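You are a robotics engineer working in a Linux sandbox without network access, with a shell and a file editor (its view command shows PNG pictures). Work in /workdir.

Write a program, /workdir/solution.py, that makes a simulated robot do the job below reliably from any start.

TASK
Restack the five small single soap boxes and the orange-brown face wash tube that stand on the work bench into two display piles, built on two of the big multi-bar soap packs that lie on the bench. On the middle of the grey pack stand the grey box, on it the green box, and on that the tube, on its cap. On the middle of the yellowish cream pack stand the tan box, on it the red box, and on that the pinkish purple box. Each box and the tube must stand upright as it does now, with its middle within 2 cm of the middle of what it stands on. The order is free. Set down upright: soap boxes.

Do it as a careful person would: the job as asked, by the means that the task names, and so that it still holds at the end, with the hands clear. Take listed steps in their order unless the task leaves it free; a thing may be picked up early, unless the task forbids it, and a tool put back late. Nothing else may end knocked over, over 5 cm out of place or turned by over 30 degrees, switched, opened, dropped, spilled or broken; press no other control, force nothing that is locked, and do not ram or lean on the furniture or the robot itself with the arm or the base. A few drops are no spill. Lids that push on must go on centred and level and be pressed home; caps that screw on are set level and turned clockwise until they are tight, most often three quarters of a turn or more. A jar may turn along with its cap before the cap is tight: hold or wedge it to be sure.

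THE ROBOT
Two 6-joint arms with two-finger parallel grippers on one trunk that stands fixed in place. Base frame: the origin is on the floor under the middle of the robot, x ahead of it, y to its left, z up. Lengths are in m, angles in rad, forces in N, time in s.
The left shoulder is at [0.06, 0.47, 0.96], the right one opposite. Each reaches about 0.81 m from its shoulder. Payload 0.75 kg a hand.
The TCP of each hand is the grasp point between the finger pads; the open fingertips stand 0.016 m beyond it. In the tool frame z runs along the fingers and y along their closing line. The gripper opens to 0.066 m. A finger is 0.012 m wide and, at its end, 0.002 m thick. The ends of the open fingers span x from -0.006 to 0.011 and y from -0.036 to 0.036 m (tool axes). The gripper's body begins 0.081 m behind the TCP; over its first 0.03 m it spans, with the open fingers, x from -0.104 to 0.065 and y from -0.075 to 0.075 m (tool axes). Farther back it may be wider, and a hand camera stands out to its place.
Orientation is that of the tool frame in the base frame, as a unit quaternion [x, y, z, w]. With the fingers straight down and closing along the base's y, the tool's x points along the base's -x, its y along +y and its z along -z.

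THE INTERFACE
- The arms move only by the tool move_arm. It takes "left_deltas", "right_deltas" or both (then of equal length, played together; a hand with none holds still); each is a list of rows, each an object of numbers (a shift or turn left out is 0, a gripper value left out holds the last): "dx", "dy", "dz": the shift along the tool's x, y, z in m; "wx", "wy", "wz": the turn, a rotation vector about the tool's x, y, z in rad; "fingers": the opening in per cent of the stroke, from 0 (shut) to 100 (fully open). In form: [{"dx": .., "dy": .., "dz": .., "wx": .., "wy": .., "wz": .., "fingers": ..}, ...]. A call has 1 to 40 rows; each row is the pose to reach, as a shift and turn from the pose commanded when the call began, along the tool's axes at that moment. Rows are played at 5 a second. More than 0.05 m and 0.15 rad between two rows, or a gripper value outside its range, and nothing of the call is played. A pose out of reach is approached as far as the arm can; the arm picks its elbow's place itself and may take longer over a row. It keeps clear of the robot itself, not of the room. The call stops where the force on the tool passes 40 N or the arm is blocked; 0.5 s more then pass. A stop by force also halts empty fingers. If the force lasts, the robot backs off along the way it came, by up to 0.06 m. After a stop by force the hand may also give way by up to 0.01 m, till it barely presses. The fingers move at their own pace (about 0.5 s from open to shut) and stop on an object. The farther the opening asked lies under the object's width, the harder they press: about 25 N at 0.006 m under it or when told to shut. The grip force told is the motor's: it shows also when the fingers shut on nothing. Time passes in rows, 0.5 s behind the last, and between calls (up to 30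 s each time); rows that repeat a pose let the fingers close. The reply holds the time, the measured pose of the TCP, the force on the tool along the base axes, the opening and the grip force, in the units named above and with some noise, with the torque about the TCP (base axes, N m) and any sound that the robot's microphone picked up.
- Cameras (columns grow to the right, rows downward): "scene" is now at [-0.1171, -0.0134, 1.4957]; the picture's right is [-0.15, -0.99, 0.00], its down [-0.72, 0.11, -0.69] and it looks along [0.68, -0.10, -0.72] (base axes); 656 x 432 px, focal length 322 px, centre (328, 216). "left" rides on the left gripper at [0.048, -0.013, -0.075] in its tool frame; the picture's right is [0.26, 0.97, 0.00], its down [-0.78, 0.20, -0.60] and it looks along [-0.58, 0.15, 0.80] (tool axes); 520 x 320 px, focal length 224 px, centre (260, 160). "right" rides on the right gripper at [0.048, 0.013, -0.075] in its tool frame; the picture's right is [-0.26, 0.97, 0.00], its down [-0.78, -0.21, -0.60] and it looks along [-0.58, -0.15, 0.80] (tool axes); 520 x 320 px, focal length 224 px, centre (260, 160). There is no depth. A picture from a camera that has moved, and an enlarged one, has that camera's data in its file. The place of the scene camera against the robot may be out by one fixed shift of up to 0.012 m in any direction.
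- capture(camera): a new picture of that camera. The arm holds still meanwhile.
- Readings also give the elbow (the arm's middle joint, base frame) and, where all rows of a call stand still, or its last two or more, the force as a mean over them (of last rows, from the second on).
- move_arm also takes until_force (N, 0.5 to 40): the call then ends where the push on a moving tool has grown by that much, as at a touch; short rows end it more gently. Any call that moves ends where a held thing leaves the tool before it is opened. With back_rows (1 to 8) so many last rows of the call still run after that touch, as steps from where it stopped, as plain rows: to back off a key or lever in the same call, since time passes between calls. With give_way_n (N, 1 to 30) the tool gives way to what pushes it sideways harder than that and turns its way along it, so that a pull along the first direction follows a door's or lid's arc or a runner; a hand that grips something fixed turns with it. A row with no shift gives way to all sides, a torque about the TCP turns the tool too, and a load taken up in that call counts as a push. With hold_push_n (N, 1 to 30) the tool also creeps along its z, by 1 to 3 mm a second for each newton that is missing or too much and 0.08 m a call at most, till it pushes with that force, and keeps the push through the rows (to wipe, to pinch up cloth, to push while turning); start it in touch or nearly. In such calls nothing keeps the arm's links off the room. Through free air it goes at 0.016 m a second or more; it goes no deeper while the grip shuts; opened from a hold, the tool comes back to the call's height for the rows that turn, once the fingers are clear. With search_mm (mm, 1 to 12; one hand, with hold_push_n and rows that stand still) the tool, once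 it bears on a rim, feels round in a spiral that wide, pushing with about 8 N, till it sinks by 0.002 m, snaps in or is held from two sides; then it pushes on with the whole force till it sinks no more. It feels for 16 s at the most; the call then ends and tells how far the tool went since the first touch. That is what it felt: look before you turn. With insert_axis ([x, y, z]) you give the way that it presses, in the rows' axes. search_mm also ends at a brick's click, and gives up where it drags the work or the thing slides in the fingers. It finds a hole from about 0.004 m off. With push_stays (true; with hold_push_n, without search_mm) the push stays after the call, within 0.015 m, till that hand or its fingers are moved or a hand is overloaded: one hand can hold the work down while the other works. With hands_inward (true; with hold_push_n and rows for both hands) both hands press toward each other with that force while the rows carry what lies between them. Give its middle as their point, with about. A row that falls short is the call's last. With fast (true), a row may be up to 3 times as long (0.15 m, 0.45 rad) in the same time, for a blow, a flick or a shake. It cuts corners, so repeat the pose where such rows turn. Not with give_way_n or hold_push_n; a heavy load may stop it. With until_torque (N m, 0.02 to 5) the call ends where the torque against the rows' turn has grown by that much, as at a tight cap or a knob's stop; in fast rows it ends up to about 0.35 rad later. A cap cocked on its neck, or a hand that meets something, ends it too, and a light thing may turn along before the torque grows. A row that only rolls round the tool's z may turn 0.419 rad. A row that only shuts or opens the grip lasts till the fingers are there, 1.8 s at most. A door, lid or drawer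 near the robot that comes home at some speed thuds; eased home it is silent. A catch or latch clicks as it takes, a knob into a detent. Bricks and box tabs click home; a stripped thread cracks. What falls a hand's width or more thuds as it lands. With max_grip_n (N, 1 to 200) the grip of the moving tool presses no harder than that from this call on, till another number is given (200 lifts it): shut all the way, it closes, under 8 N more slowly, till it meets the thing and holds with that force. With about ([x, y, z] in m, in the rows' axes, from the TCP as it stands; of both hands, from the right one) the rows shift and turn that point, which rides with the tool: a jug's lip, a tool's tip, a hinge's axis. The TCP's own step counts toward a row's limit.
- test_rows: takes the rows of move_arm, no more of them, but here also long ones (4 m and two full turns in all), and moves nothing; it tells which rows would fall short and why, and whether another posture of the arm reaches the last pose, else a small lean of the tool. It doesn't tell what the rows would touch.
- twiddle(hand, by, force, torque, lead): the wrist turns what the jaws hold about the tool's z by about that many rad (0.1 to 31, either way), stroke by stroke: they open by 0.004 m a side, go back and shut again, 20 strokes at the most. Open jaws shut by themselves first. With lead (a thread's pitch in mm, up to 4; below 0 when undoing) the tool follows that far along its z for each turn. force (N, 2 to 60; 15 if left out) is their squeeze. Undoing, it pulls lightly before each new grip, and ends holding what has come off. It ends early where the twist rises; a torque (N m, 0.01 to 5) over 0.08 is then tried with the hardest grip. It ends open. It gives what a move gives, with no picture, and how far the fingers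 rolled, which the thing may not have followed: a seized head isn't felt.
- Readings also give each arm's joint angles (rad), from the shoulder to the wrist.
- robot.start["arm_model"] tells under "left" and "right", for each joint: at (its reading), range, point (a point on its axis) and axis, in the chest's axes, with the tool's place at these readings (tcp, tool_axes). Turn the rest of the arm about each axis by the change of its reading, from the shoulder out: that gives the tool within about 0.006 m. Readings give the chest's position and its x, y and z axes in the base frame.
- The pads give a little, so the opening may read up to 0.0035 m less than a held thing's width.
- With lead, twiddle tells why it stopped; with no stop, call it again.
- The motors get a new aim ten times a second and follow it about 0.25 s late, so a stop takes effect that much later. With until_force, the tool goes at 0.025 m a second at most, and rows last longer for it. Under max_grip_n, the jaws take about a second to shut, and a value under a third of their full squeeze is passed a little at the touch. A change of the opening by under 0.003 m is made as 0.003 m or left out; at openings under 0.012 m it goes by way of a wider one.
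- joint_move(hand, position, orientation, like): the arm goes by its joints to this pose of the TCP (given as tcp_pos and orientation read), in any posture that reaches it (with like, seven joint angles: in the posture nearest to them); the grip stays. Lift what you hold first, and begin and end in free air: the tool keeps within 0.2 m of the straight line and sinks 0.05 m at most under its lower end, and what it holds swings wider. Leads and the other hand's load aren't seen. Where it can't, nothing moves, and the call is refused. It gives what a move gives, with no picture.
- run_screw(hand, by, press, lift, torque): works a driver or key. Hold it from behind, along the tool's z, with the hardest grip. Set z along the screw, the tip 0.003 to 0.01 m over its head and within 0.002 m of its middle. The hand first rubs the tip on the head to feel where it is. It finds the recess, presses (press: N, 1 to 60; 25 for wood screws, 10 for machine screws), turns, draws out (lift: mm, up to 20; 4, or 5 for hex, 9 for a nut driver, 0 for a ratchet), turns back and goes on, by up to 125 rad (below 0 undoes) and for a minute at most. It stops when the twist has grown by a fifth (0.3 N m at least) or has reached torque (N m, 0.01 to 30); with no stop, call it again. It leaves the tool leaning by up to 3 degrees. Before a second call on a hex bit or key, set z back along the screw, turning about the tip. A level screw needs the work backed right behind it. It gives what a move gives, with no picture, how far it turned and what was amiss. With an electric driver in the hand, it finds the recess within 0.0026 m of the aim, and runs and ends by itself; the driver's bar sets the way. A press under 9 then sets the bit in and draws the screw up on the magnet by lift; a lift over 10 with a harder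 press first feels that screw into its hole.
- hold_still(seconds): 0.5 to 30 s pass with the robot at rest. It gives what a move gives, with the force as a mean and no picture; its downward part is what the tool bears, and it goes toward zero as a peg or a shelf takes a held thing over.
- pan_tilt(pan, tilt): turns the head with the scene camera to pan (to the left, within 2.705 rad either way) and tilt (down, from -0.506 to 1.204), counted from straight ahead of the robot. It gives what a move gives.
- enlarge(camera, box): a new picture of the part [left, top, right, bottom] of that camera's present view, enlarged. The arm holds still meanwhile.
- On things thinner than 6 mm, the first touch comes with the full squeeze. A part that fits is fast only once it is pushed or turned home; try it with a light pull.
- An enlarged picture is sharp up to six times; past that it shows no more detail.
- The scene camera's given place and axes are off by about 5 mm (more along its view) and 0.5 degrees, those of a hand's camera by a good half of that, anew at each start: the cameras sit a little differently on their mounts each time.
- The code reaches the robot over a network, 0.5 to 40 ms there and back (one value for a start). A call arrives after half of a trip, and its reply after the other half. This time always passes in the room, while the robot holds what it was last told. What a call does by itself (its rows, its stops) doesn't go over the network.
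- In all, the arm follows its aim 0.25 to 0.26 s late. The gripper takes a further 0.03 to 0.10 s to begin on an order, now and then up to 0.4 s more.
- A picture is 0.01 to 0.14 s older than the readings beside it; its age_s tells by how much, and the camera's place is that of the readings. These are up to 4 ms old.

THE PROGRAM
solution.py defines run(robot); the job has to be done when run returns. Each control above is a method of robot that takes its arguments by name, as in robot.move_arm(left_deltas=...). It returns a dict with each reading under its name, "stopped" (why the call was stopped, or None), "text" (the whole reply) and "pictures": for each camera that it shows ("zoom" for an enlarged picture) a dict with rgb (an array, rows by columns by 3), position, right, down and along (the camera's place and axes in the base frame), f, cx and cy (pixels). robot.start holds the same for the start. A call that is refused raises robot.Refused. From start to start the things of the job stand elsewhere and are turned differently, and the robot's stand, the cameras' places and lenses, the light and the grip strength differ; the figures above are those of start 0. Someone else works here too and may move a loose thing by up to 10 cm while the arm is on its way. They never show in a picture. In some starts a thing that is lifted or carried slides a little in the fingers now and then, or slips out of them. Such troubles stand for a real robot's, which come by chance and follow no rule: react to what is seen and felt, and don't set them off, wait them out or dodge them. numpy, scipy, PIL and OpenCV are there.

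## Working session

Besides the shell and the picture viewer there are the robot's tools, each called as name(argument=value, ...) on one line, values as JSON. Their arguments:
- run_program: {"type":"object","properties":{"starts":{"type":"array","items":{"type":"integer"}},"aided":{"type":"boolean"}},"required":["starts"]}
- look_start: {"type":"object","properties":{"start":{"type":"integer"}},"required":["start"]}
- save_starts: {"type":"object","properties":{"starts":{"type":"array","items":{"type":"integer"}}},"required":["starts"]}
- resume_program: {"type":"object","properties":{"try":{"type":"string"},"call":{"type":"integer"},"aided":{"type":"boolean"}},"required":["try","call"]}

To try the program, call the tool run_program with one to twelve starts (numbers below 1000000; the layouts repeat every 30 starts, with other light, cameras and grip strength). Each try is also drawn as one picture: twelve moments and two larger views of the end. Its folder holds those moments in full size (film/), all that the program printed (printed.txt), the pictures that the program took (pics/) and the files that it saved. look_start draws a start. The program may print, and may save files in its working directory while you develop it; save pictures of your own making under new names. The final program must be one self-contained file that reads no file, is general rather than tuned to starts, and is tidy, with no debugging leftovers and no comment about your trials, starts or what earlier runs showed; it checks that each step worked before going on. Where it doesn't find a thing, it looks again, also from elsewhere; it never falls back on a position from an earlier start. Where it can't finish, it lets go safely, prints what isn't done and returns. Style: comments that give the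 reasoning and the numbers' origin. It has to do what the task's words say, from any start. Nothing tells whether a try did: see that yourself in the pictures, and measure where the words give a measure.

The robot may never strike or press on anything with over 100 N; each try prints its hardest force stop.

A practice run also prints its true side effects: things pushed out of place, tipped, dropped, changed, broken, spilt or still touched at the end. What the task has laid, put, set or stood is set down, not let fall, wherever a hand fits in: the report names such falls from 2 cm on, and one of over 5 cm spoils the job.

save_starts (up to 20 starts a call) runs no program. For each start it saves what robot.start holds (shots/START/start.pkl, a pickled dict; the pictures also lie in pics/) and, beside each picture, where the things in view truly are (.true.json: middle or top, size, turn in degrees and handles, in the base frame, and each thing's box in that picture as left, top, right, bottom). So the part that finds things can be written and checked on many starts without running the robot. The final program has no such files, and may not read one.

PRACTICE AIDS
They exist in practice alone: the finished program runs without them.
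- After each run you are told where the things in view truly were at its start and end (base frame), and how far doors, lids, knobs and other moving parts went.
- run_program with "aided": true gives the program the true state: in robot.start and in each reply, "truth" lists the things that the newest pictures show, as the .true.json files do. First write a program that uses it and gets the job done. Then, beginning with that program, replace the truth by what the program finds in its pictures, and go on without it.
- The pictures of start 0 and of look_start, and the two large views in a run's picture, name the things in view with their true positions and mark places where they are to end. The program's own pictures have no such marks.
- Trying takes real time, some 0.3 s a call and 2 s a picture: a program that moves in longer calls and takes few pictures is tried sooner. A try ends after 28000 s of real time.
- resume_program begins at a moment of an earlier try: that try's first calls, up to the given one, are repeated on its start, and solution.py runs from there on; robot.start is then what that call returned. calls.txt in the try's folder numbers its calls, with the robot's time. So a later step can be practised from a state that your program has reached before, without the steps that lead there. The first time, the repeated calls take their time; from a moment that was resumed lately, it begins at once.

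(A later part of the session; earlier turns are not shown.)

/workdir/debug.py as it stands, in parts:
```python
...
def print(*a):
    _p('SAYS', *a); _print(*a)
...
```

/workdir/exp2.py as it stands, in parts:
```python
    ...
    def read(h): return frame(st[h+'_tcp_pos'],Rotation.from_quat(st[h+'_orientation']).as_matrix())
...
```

run_program(starts=[234,235,236,237,238,239])

```text
start 234: the program ran to its end; ended at 415 s after 479 calls; force stops 0; side effects: none; picture: runs/057_start234/film.png
truly, at the start (base frame, m): menthol soap box middle [0.369, 0.105, 0.882], turned 90.0 degrees; dusty rose soap pack middle [0.589, 0.122, 0.879], turned -21.0 degrees; shea soap box middle [0.374, -0.098, 0.882], turned 90.0 degrees; dusty lemon soap pack middle [0.495, -0.106, 0.878], turned 47.0 degrees; aloe soap box middle [0.471, 0.129, 0.882], turned 90.0 degrees; tulsi soap box middle [0.432, -0.306, 0.882], turned 90.0 degrees; honey soap box middle [0.529, -0.315, 0.882], turned 90.0 degrees; clay face wash tube middle [0.439, 0.356, 0.935], turned -144.0 degrees
truly, at the end (base frame, m): menthol soap box middle [0.589, 0.119, 0.941], turned 122.0 degrees; dusty rose soap pack middle [0.589, 0.122, 0.879], turned -21.0 degrees; shea soap box middle [0.496, -0.105, 0.938], turned 100.0 degrees; dusty lemon soap pack middle [0.495, -0.106, 0.878], turned 47.0 degrees; aloe soap box middle [0.589, 0.117, 1.005], turned 137.0 degrees; tulsi soap box middle [0.495, -0.103, 1.002], turned 101.0 degrees; honey soap box middle [0.497, -0.103, 1.066], turned 93.0 degrees; clay face wash tube middle [0.589, 0.117, 1.122], turned 114.0 degrees
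truly, parts that move: stamp's sprung foot slides from 0 (shut) to 12 (open) mm: -0 at the start, -0 to -0 on the way, -0 at the end; spray bottle trigger turns from 0 (shut) to 20 (open) degrees: -0 at the start, -0 to -0 on the way, -0 at the end; scan key slides from 0 (shut) to 2 (open) mm: -0 at the start, -0 to -0 on the way, -0 at the end; print key slides from 0 (shut) to 2 (open) mm: -0 at the start, -0 to -0 on the way, -0 at the end; kitchen scale tare button slides from 0 (shut) to 2 (open) mm: -0 at the start, -0 to -0 on the way, -0 at the end; top pedestal drawer slides from 0 (shut) to 455 (open) mm: 0 at the start, 0 to 0 on the way, 0 at the end
Both piles stand.

start 235: the program ran to its end; ended at 423 s after 443 calls; force stops 0; side effects: none; picture: runs/057_start235/film.png
truly, at the start (base frame, m): menthol soap box middle [0.376, 0.251, 0.882], turned 90.0 degrees; dusty rose soap pack middle [0.535, 0.276, 0.879], turned 134.0 degrees; shea soap box middle [0.363, -0.015, 0.882], turned 90.0 degrees; dusty lemon soap pack middle [0.493, 0.006, 0.878], turned 153.0 degrees; aloe soap box middle [0.318, 0.373, 0.882], turned 90.0 degrees; tulsi soap box middle [0.413, -0.204, 0.882], turned 90.0 degrees; honey soap box middle [0.475, -0.37, 0.882], turned 90.0 degrees; clay face wash tube middle [0.475, 0.433, 0.935], turned 81.0 degrees; shelf care card middle [0.62, -0.17, 0.85], turned -90.0 degrees
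truly, at the end (base frame, m): menthol soap box middle [0.536, 0.276, 0.941], turned 89.0 degrees; dusty rose soap pack middle [0.535, 0.276, 0.879], turned 134.0 degrees; shea soap box middle [0.494, 0.006, 0.938], turned 93.0 degrees; dusty lemon soap pack middle [0.493, 0.006, 0.878], turned 153.0 degrees; aloe soap box middle [0.539, 0.277, 1.005], turned -90.0 degrees; tulsi soap box middle [0.497, 0.007, 1.002], turned 78.0 degrees; honey soap box middle [0.499, 0.008, 1.066], turned -124.0 degrees; clay face wash tube middle [0.539, 0.278, 1.122], turned 119.0 degrees
truly, parts that move: stamp's sprung foot slides from 0 (shut) to 12 (open) mm: -0 at the start, -0 to -0 on the way, -0 at the end; scan key slides from 0 (shut) to 2 (open) mm: -0 at the start, -0 to -0 on the way, -0 at the end; print key slides from 0 (shut) to 2 (open) mm: -0 at the start, -0 to -0 on the way, -0 at the end; spray bottle trigger turns from 0 (shut) to 20 (open) degrees: -0 at the start, -0 to -0 on the way, -0 at the end; kitchen scale tare button slides from 0 (shut) to 2 (open) mm: -0 at the start, -0 to -0 on the way, -0 at the end; top pedestal drawer slides from 0 (shut) to 455 (open) mm: 0 at the start, 0 to 0 on the way, 0 at the end; label printer lid turns from 0 (shut) to 105 (open) degrees: -0 at the start, -0 to -0 on the way, -0 at the end
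Both piles stand.

start 236: the program ran to its end; ended at 453 s after 498 calls; force stops 0; side effects: none; picture: runs/057_start236/film.png
truly, at the start (base frame, m): menthol soap box middle [0.46, 0.196, 0.882], turned 90.0 degrees; dusty rose soap pack middle [0.635, 0.232, 0.879], turned 96.0 degrees; shea soap box middle [0.434, 0.044, 0.882], turned 90.0 degrees; dusty lemon soap pack middle [0.508, -0.129, 0.878], turned -110.0 degrees; aloe soap box middle [0.564, 0.349, 0.882], turned 90.0 degrees; tulsi soap box middle [0.523, -0.293, 0.882], turned 90.0 degrees; honey soap box middle [0.578, -0.428, 0.882], turned 90.0 degrees; clay face wash tube middle [0.555, 0.445, 0.935], turned 158.0 degrees
truly, at the end (base frame, m): menthol soap box middle [0.634, 0.231, 0.941], turned 118.0 degrees; dusty rose soap pack middle [0.635, 0.232, 0.879], turned 96.0 degrees; shea soap box middle [0.51, -0.125, 0.938], turned 56.0 degrees; dusty lemon soap pack middle [0.508, -0.129, 0.878], turned -110.0 degrees; aloe soap box middle [0.635, 0.231, 1.005], turned 119.0 degrees; tulsi soap box middle [0.511, -0.126, 1.002], turned 41.0 degrees; honey soap box middle [0.514, -0.127, 1.066], turned 40.0 degrees; clay face wash tube middle [0.637, 0.231, 1.122], turned 127.0 degrees
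truly, parts that move: stamp's sprung foot slides from 0 (shut) to 12 (open) mm: -0 at the start, -0 to -0 on the way, -0 at the end; scan key slides from 0 (shut) to 2 (open) mm: -0 at the start, -0 to -0 on the way, -0 at the end; spray bottle trigger turns from 0 (shut) to 20 (open) degrees: -0 at the start, -0 to -0 on the way, -0 at the end; print key slides from 0 (shut) to 2 (open) mm: -0 at the start, -0 to -0 on the way, -0 at the end; top pedestal drawer slides from 0 (shut) to 455 (open) mm: 0 at the start, 0 to 0 on the way, 0 at the end; label printer lid turns from 0 (shut) to 105 (open) degrees: -0 at the start, -0 to -0 on the way, -0 at the end
Both piles stand.

start 237: the program ran to its end; ended at 476 s after 501 calls; force stops 0; side effects: none; picture: runs/057_start237/film.png
truly, at the start (base frame, m): menthol soap box middle [0.395, 0.155, 0.882], turned 90.0 degrees; dusty rose soap pack middle [0.582, 0.115, 0.879], turned 146.0 degrees; shea soap box middle [0.437, -0.051, 0.882], turned 90.0 degrees; dusty lemon soap pack middle [0.585, -0.14, 0.878], turned 166.0 degrees; aloe soap box middle [0.474, 0.25, 0.882], turned 90.0 degrees; tulsi soap box middle [0.455, -0.267, 0.882], turned 90.0 degrees; honey soap box middle [0.532, -0.429, 0.882], turned 90.0 degrees; clay face wash tube middle [0.564, 0.373, 0.935], turned 109.0 degrees
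truly, at the end (base frame, m): menthol soap box middle [0.582, 0.114, 0.941], turned 124.0 degrees; dusty rose soap pack middle [0.582, 0.115, 0.879], turned 146.0 degrees; shea soap box middle [0.588, -0.14, 0.938], turned 53.0 degrees; dusty lemon soap pack middle [0.585, -0.14, 0.878], turned 166.0 degrees; aloe soap box middle [0.583, 0.113, 1.005], turned -56.0 degrees; tulsi soap box middle [0.59, -0.14, 1.002], turned 53.0 degrees; honey soap box middle [0.593, -0.14, 1.066], turned 45.0 degrees; clay face wash tube middle [0.583, 0.112, 1.122], turned 110.0 degrees
truly, parts that move: stamp's sprung foot slides from 0 (shut) to 12 (open) mm: -0 at the start, -0 to -0 on the way, -0 at the end; spray bottle trigger turns from 0 (shut) to 20 (open) degrees: -0 at the start, -0 to -0 on the way, -0 at the end; kitchen scale tare button slides from 0 (shut) to 2 (open) mm: -0 at the start, -0 to -0 on the way, -0 at the end; scan key slides from 0 (shut) to 2 (open) mm: -0 at the start, -0 to -0 on the way, -0 at the end; print key slides from 0 (shut) to 2 (open) mm: -0 at the start, -0 to -0 on the way, -0 at the end; label printer lid turns from 0 (shut) to 105 (open) degrees: -0 at the start, -0 to -0 on the way, -0 at the end; top pedestal drawer slides from 0 (shut) to 455 (open) mm: 0 at the start, 0 to 0 on the way, 0 at the end
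Both piles stand.

start 238: the program ran to its end; ended at 406 s after 442 calls; force stops 0; side effects: none; picture: runs/057_start238/film.png
truly, at the start (base frame, m): menthol soap box middle [0.416, 0.216, 0.882], turned 90.0 degrees; dusty rose soap pack middle [0.519, 0.265, 0.879], turned -8.0 degrees; shea soap box middle [0.338, -0.17, 0.882], turned 90.0 degrees; dusty lemon soap pack middle [0.477, 0.026, 0.878], turned -107.0 degrees; aloe soap box middle [0.391, 0.385, 0.882], turned 90.0 degrees; tulsi soap box middle [0.413, -0.235, 0.882], turned 90.0 degrees; honey soap box middle [0.354, -0.3, 0.882], turned 90.0 degrees; clay face wash tube middle [0.538, 0.518, 0.935], turned -77.0 degrees; dusty aqua soap pack middle [0.67, 0.1, 0.878], turned 90.0 degrees
truly, at the end (base frame, m): menthol soap box middle [0.52, 0.263, 0.941], turned 76.0 degrees; dusty rose soap pack middle [0.519, 0.265, 0.879], turned -8.0 degrees; shea soap box middle [0.478, 0.025, 0.938], turned 81.0 degrees; dusty lemon soap pack middle [0.477, 0.026, 0.878], turned -107.0 degrees; aloe soap box middle [0.52, 0.263, 1.005], turned 77.0 degrees; tulsi soap box middle [0.478, 0.027, 1.002], turned -115.0 degrees; honey soap box middle [0.481, 0.027, 1.066], turned -122.0 degrees; clay face wash tube middle [0.519, 0.262, 1.122], turned -66.0 degrees
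truly, parts that move: stamp's sprung foot slides from 0 (shut) to 12 (open) mm: -0 at the start, -0 to -0 on the way, -0 at the end; spray bottle trigger turns from 0 (shut) to 20 (open) degrees: -0 at the start, -0 to -0 on the way, -0 at the end; kitchen scale tare button slides from 0 (shut) to 2 (open) mm: -0 at the start, -0 to -0 on the way, -0 at the end; scan key slides from 0 (shut) to 2 (open) mm: -0 at the start, -0 to -0 on the way, -0 at the end; top pedestal drawer slides from 0 (shut) to 455 (open) mm: 0 at the start, 0 to 0 on the way, 0 at the end
Both piles stand.

start 239: the program ran to its end; ended at 395 s after 459 calls; force stops 0; side effects: none; picture: runs/057_start239/film.png
truly, at the start (base frame, m): menthol soap box middle [0.358, 0.176, 0.882], turned 90.0 degrees; dusty rose soap pack middle [0.461, 0.042, 0.879], turned 96.0 degrees; shea soap box middle [0.362, -0.134, 0.882], turned 90.0 degrees; dusty lemon soap pack middle [0.504, -0.097, 0.878], turned 140.0 degrees; aloe soap box middle [0.495, 0.183, 0.882], turned 90.0 degrees; tulsi soap box middle [0.475, -0.313, 0.882], turned 90.0 degrees; honey soap box middle [0.5, -0.431, 0.882], turned 90.0 degrees; clay face wash tube middle [0.517, 0.458, 0.935], turned -116.0 degrees
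truly, at the end (base frame, m): menthol soap box middle [0.461, 0.04, 0.941], turned 89.0 degrees; dusty rose soap pack middle [0.461, 0.042, 0.879], turned 96.0 degrees; shea soap box middle [0.505, -0.096, 0.938], turned 74.0 degrees; dusty lemon soap pack middle [0.504, -0.097, 0.878], turned 140.0 degrees; aloe soap box middle [0.465, 0.039, 1.005], turned 89.0 degrees; tulsi soap box middle [0.509, -0.094, 1.002], turned -106.0 degrees; honey soap box middle [0.513, -0.094, 1.066], turned 59.0 degrees; clay face wash tube middle [0.467, 0.04, 1.122], turned 96.0 degrees
truly, parts that move: stamp's sprung foot slides from 0 (shut) to 12 (open) mm: -0 at the start, -0 to -0 on the way, -0 at the end; scan key slides from 0 (shut) to 2 (open) mm: -0 at the start, -0 to -0 on the way, -0 at the end; label printer lid turns from 0 (shut) to 105 (open) degrees: -0 at the start, -0 to -0 on the way, -0 at the end; print key slides from 0 (shut) to 2 (open) mm: -0 at the start, -0 to -0 on the way, -0 at the end; kitchen scale tare button slides from 0 (shut) to 2 (open) mm: -0 at the start, -0 to -0 on the way, -0 at the end; spray bottle trigger turns from 0 (shut) to 20 (open) degrees: -0 at the start, -0 to -0 on the way, -0 at the end; top pedestal drawer slides from 0 (shut) to 455 (open) mm: 0 at the start, 0 to 0 on the way, 0 at the end
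Both piles stand.
```

```bash
cd /workdir && md5sum solution.py && wc -l solution.py && python3 -c "import ast,sys; ast.parse(open('solution.py').read()); print('parses')" && grep -nE "open\(|truth|pickle|imwrite|\.save\(" solution.py | head
```

```text
5adcae3c4deabec9c5cc8366c503a3d5  solution.py
2193 solution.py
parses
```

```bash
cd /workdir && ls -dt */ | head -20; echo; find . -maxdepth 3 -type d \( -name '*228*' -o -name '*229*' -o -name '*230*' \) | head -20
```

```text
runs/
src_051/
src/
src_048/
src_045/
src_042/
pics/
src_038/
src_037/
src_036/
src_035a/
src_034/
src_027/
src_021/
src_019/
src_016/
src_014/
src_012/
shots/
start0/

./runs/056_start228
./runs/056_start230
./runs/056_start229
```

```bash
cd /workdir/runs && for s in 228 229 230; do echo "=== $s"; ls 056_start$s; ls 056_start$s/pics | wc -l; cat 056_start$s/printed.txt | cut -c1-220 | head -40; done
```

```text
=== 228
calls.txt
film
film.png
pics
printed.txt
solution.py
816
Trouble: the left arm fell short (stopped in row 10 (left hand): the held thing left the tool; the commanded pose is now the measured one).
Trouble: the right arm fell short (stopped in row 7 (right hand): the held thing left the tool; the commanded pose is now the measured one).
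Both piles stand.
=== 229
calls.txt
film
film.png
pics
printed.txt
solution.py
738
Trouble: the right arm fell short (stopped in row 9 (right hand): the held thing left the tool; the commanded pose is now the measured one).
Both piles stand.
=== 230
calls.txt
film
film.png
pics
printed.txt
solution.py
882
Trouble: the purple box can't be set down there as it is held.
Both piles stand.
```

View /workdir/runs/056_start228/film.png

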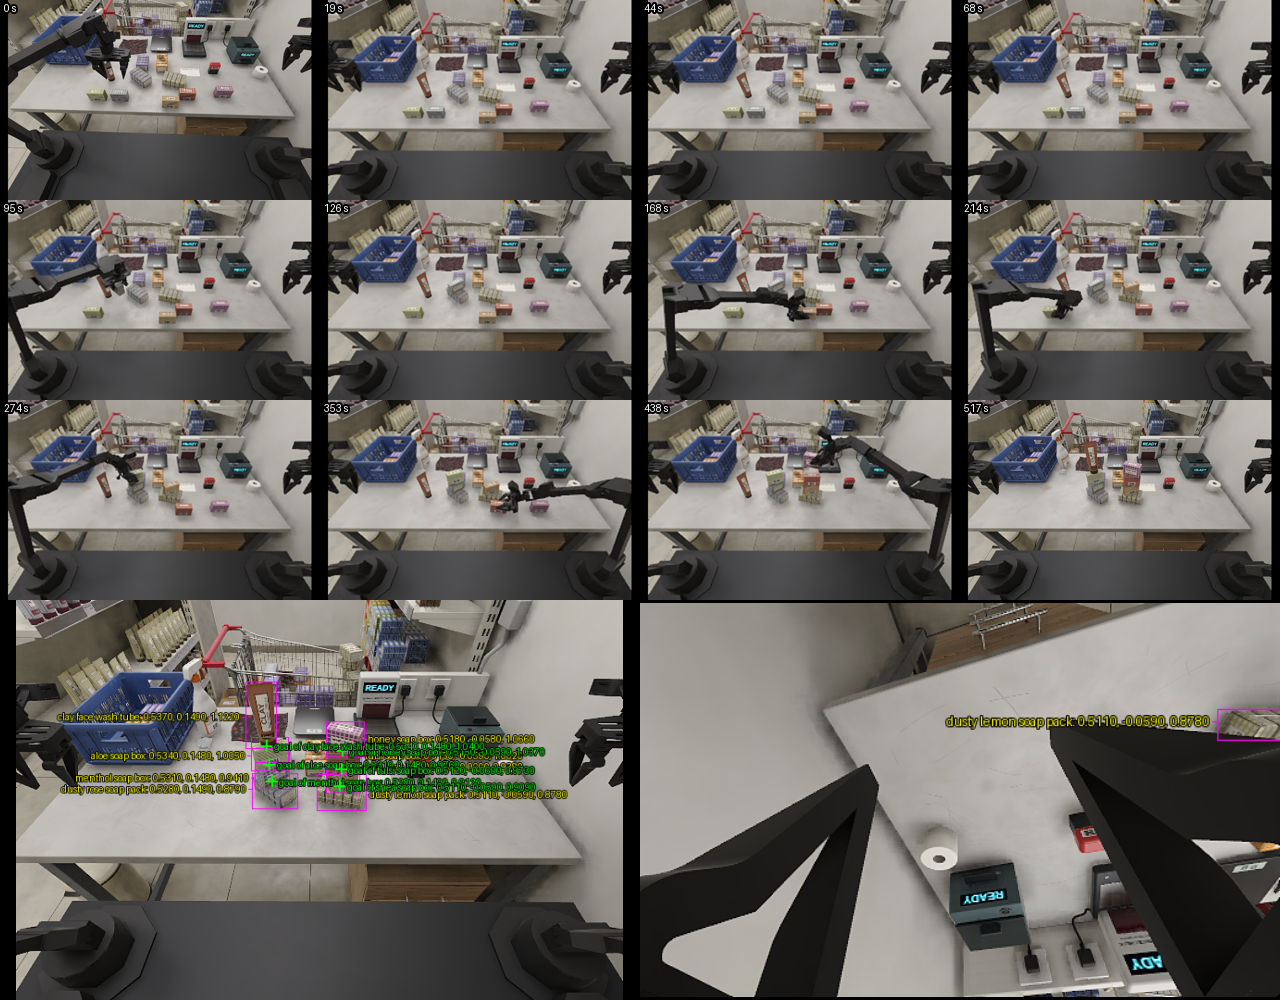

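View /workdir/runs/056_start229/film.png

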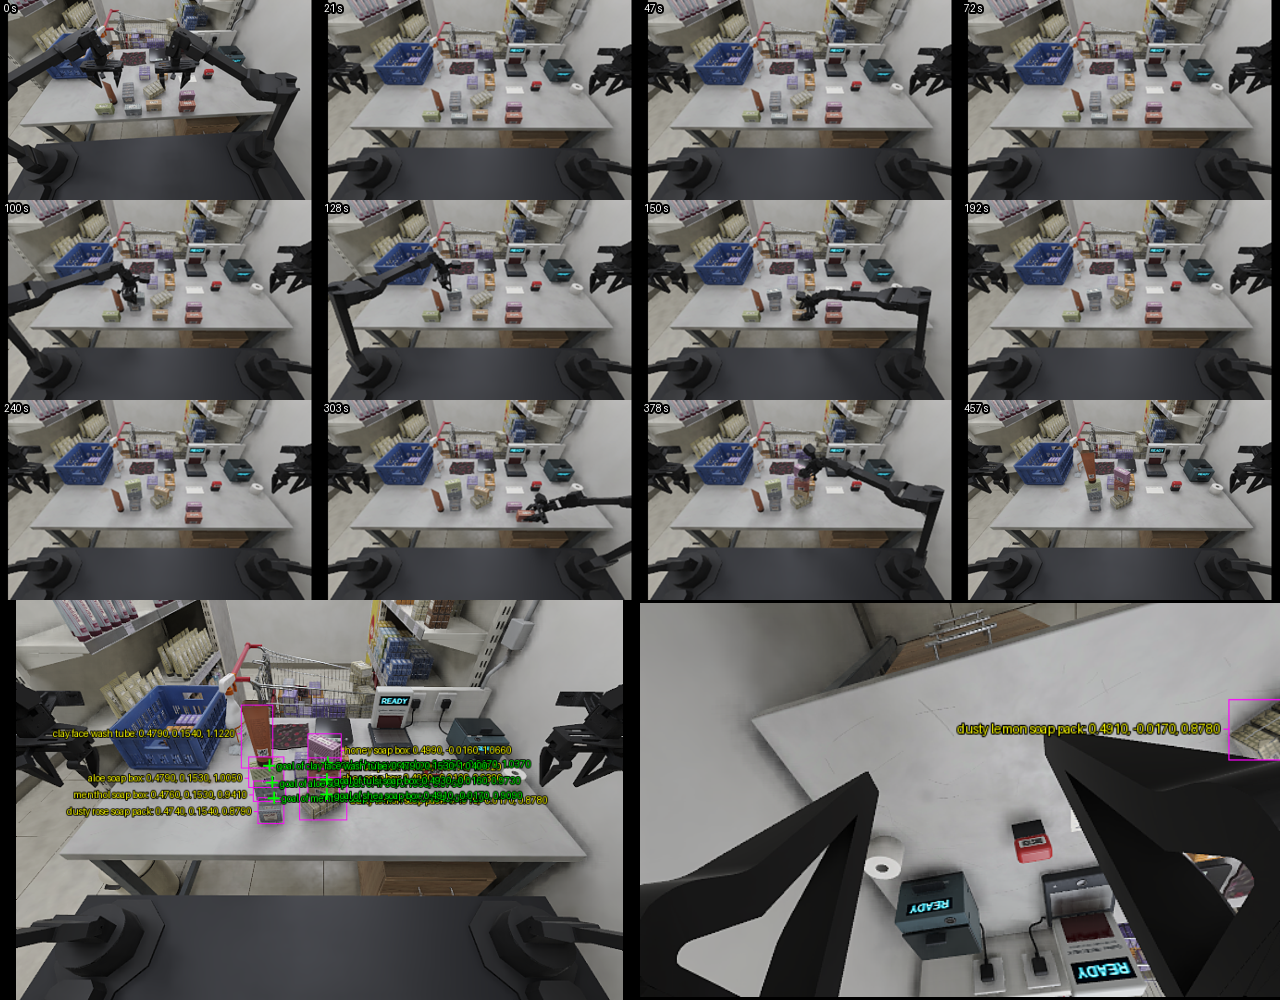

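View /workdir/runs/056_start230/film.png

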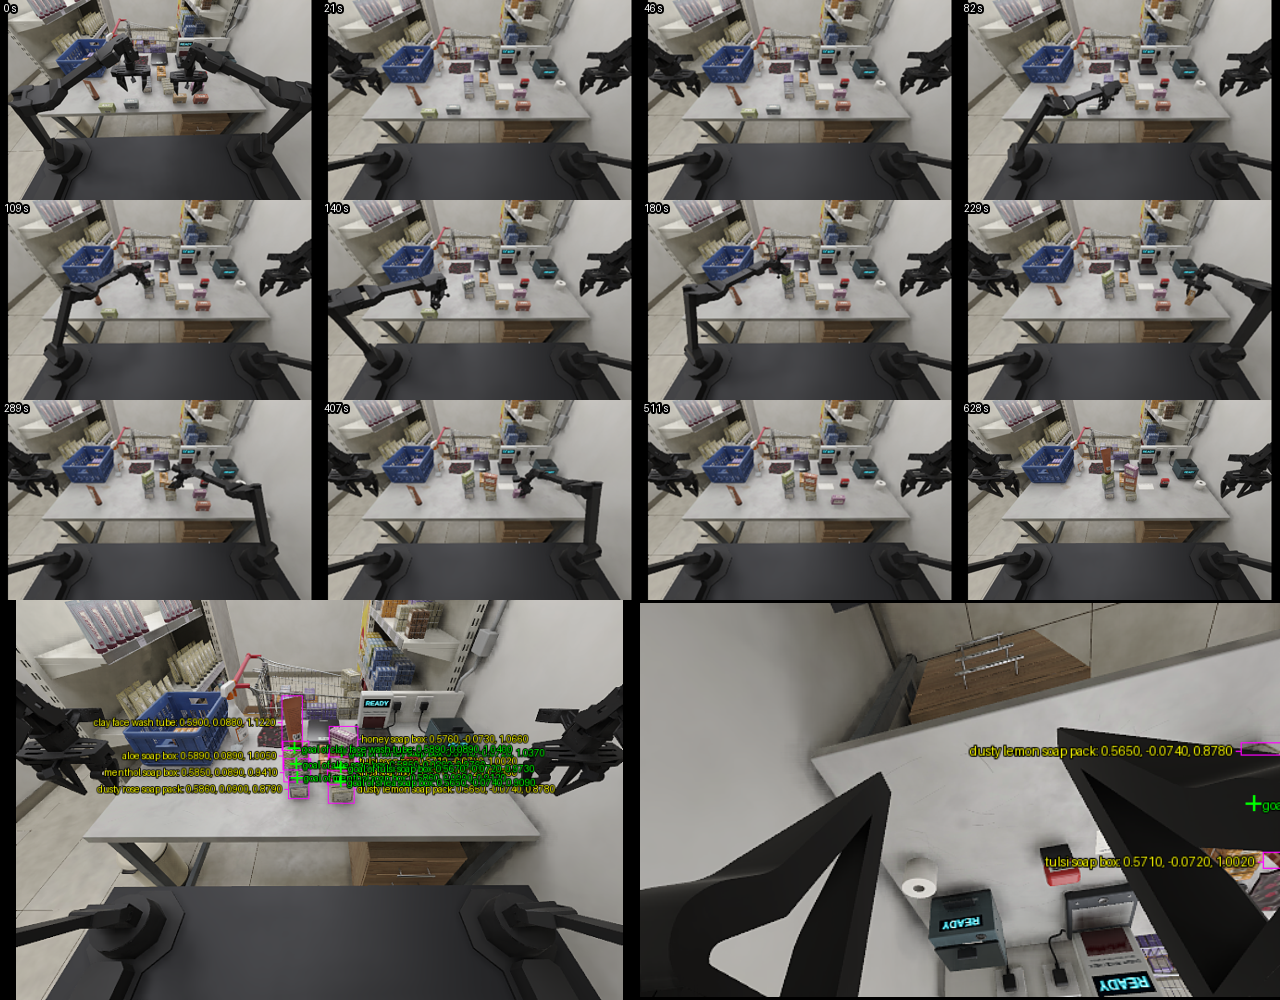

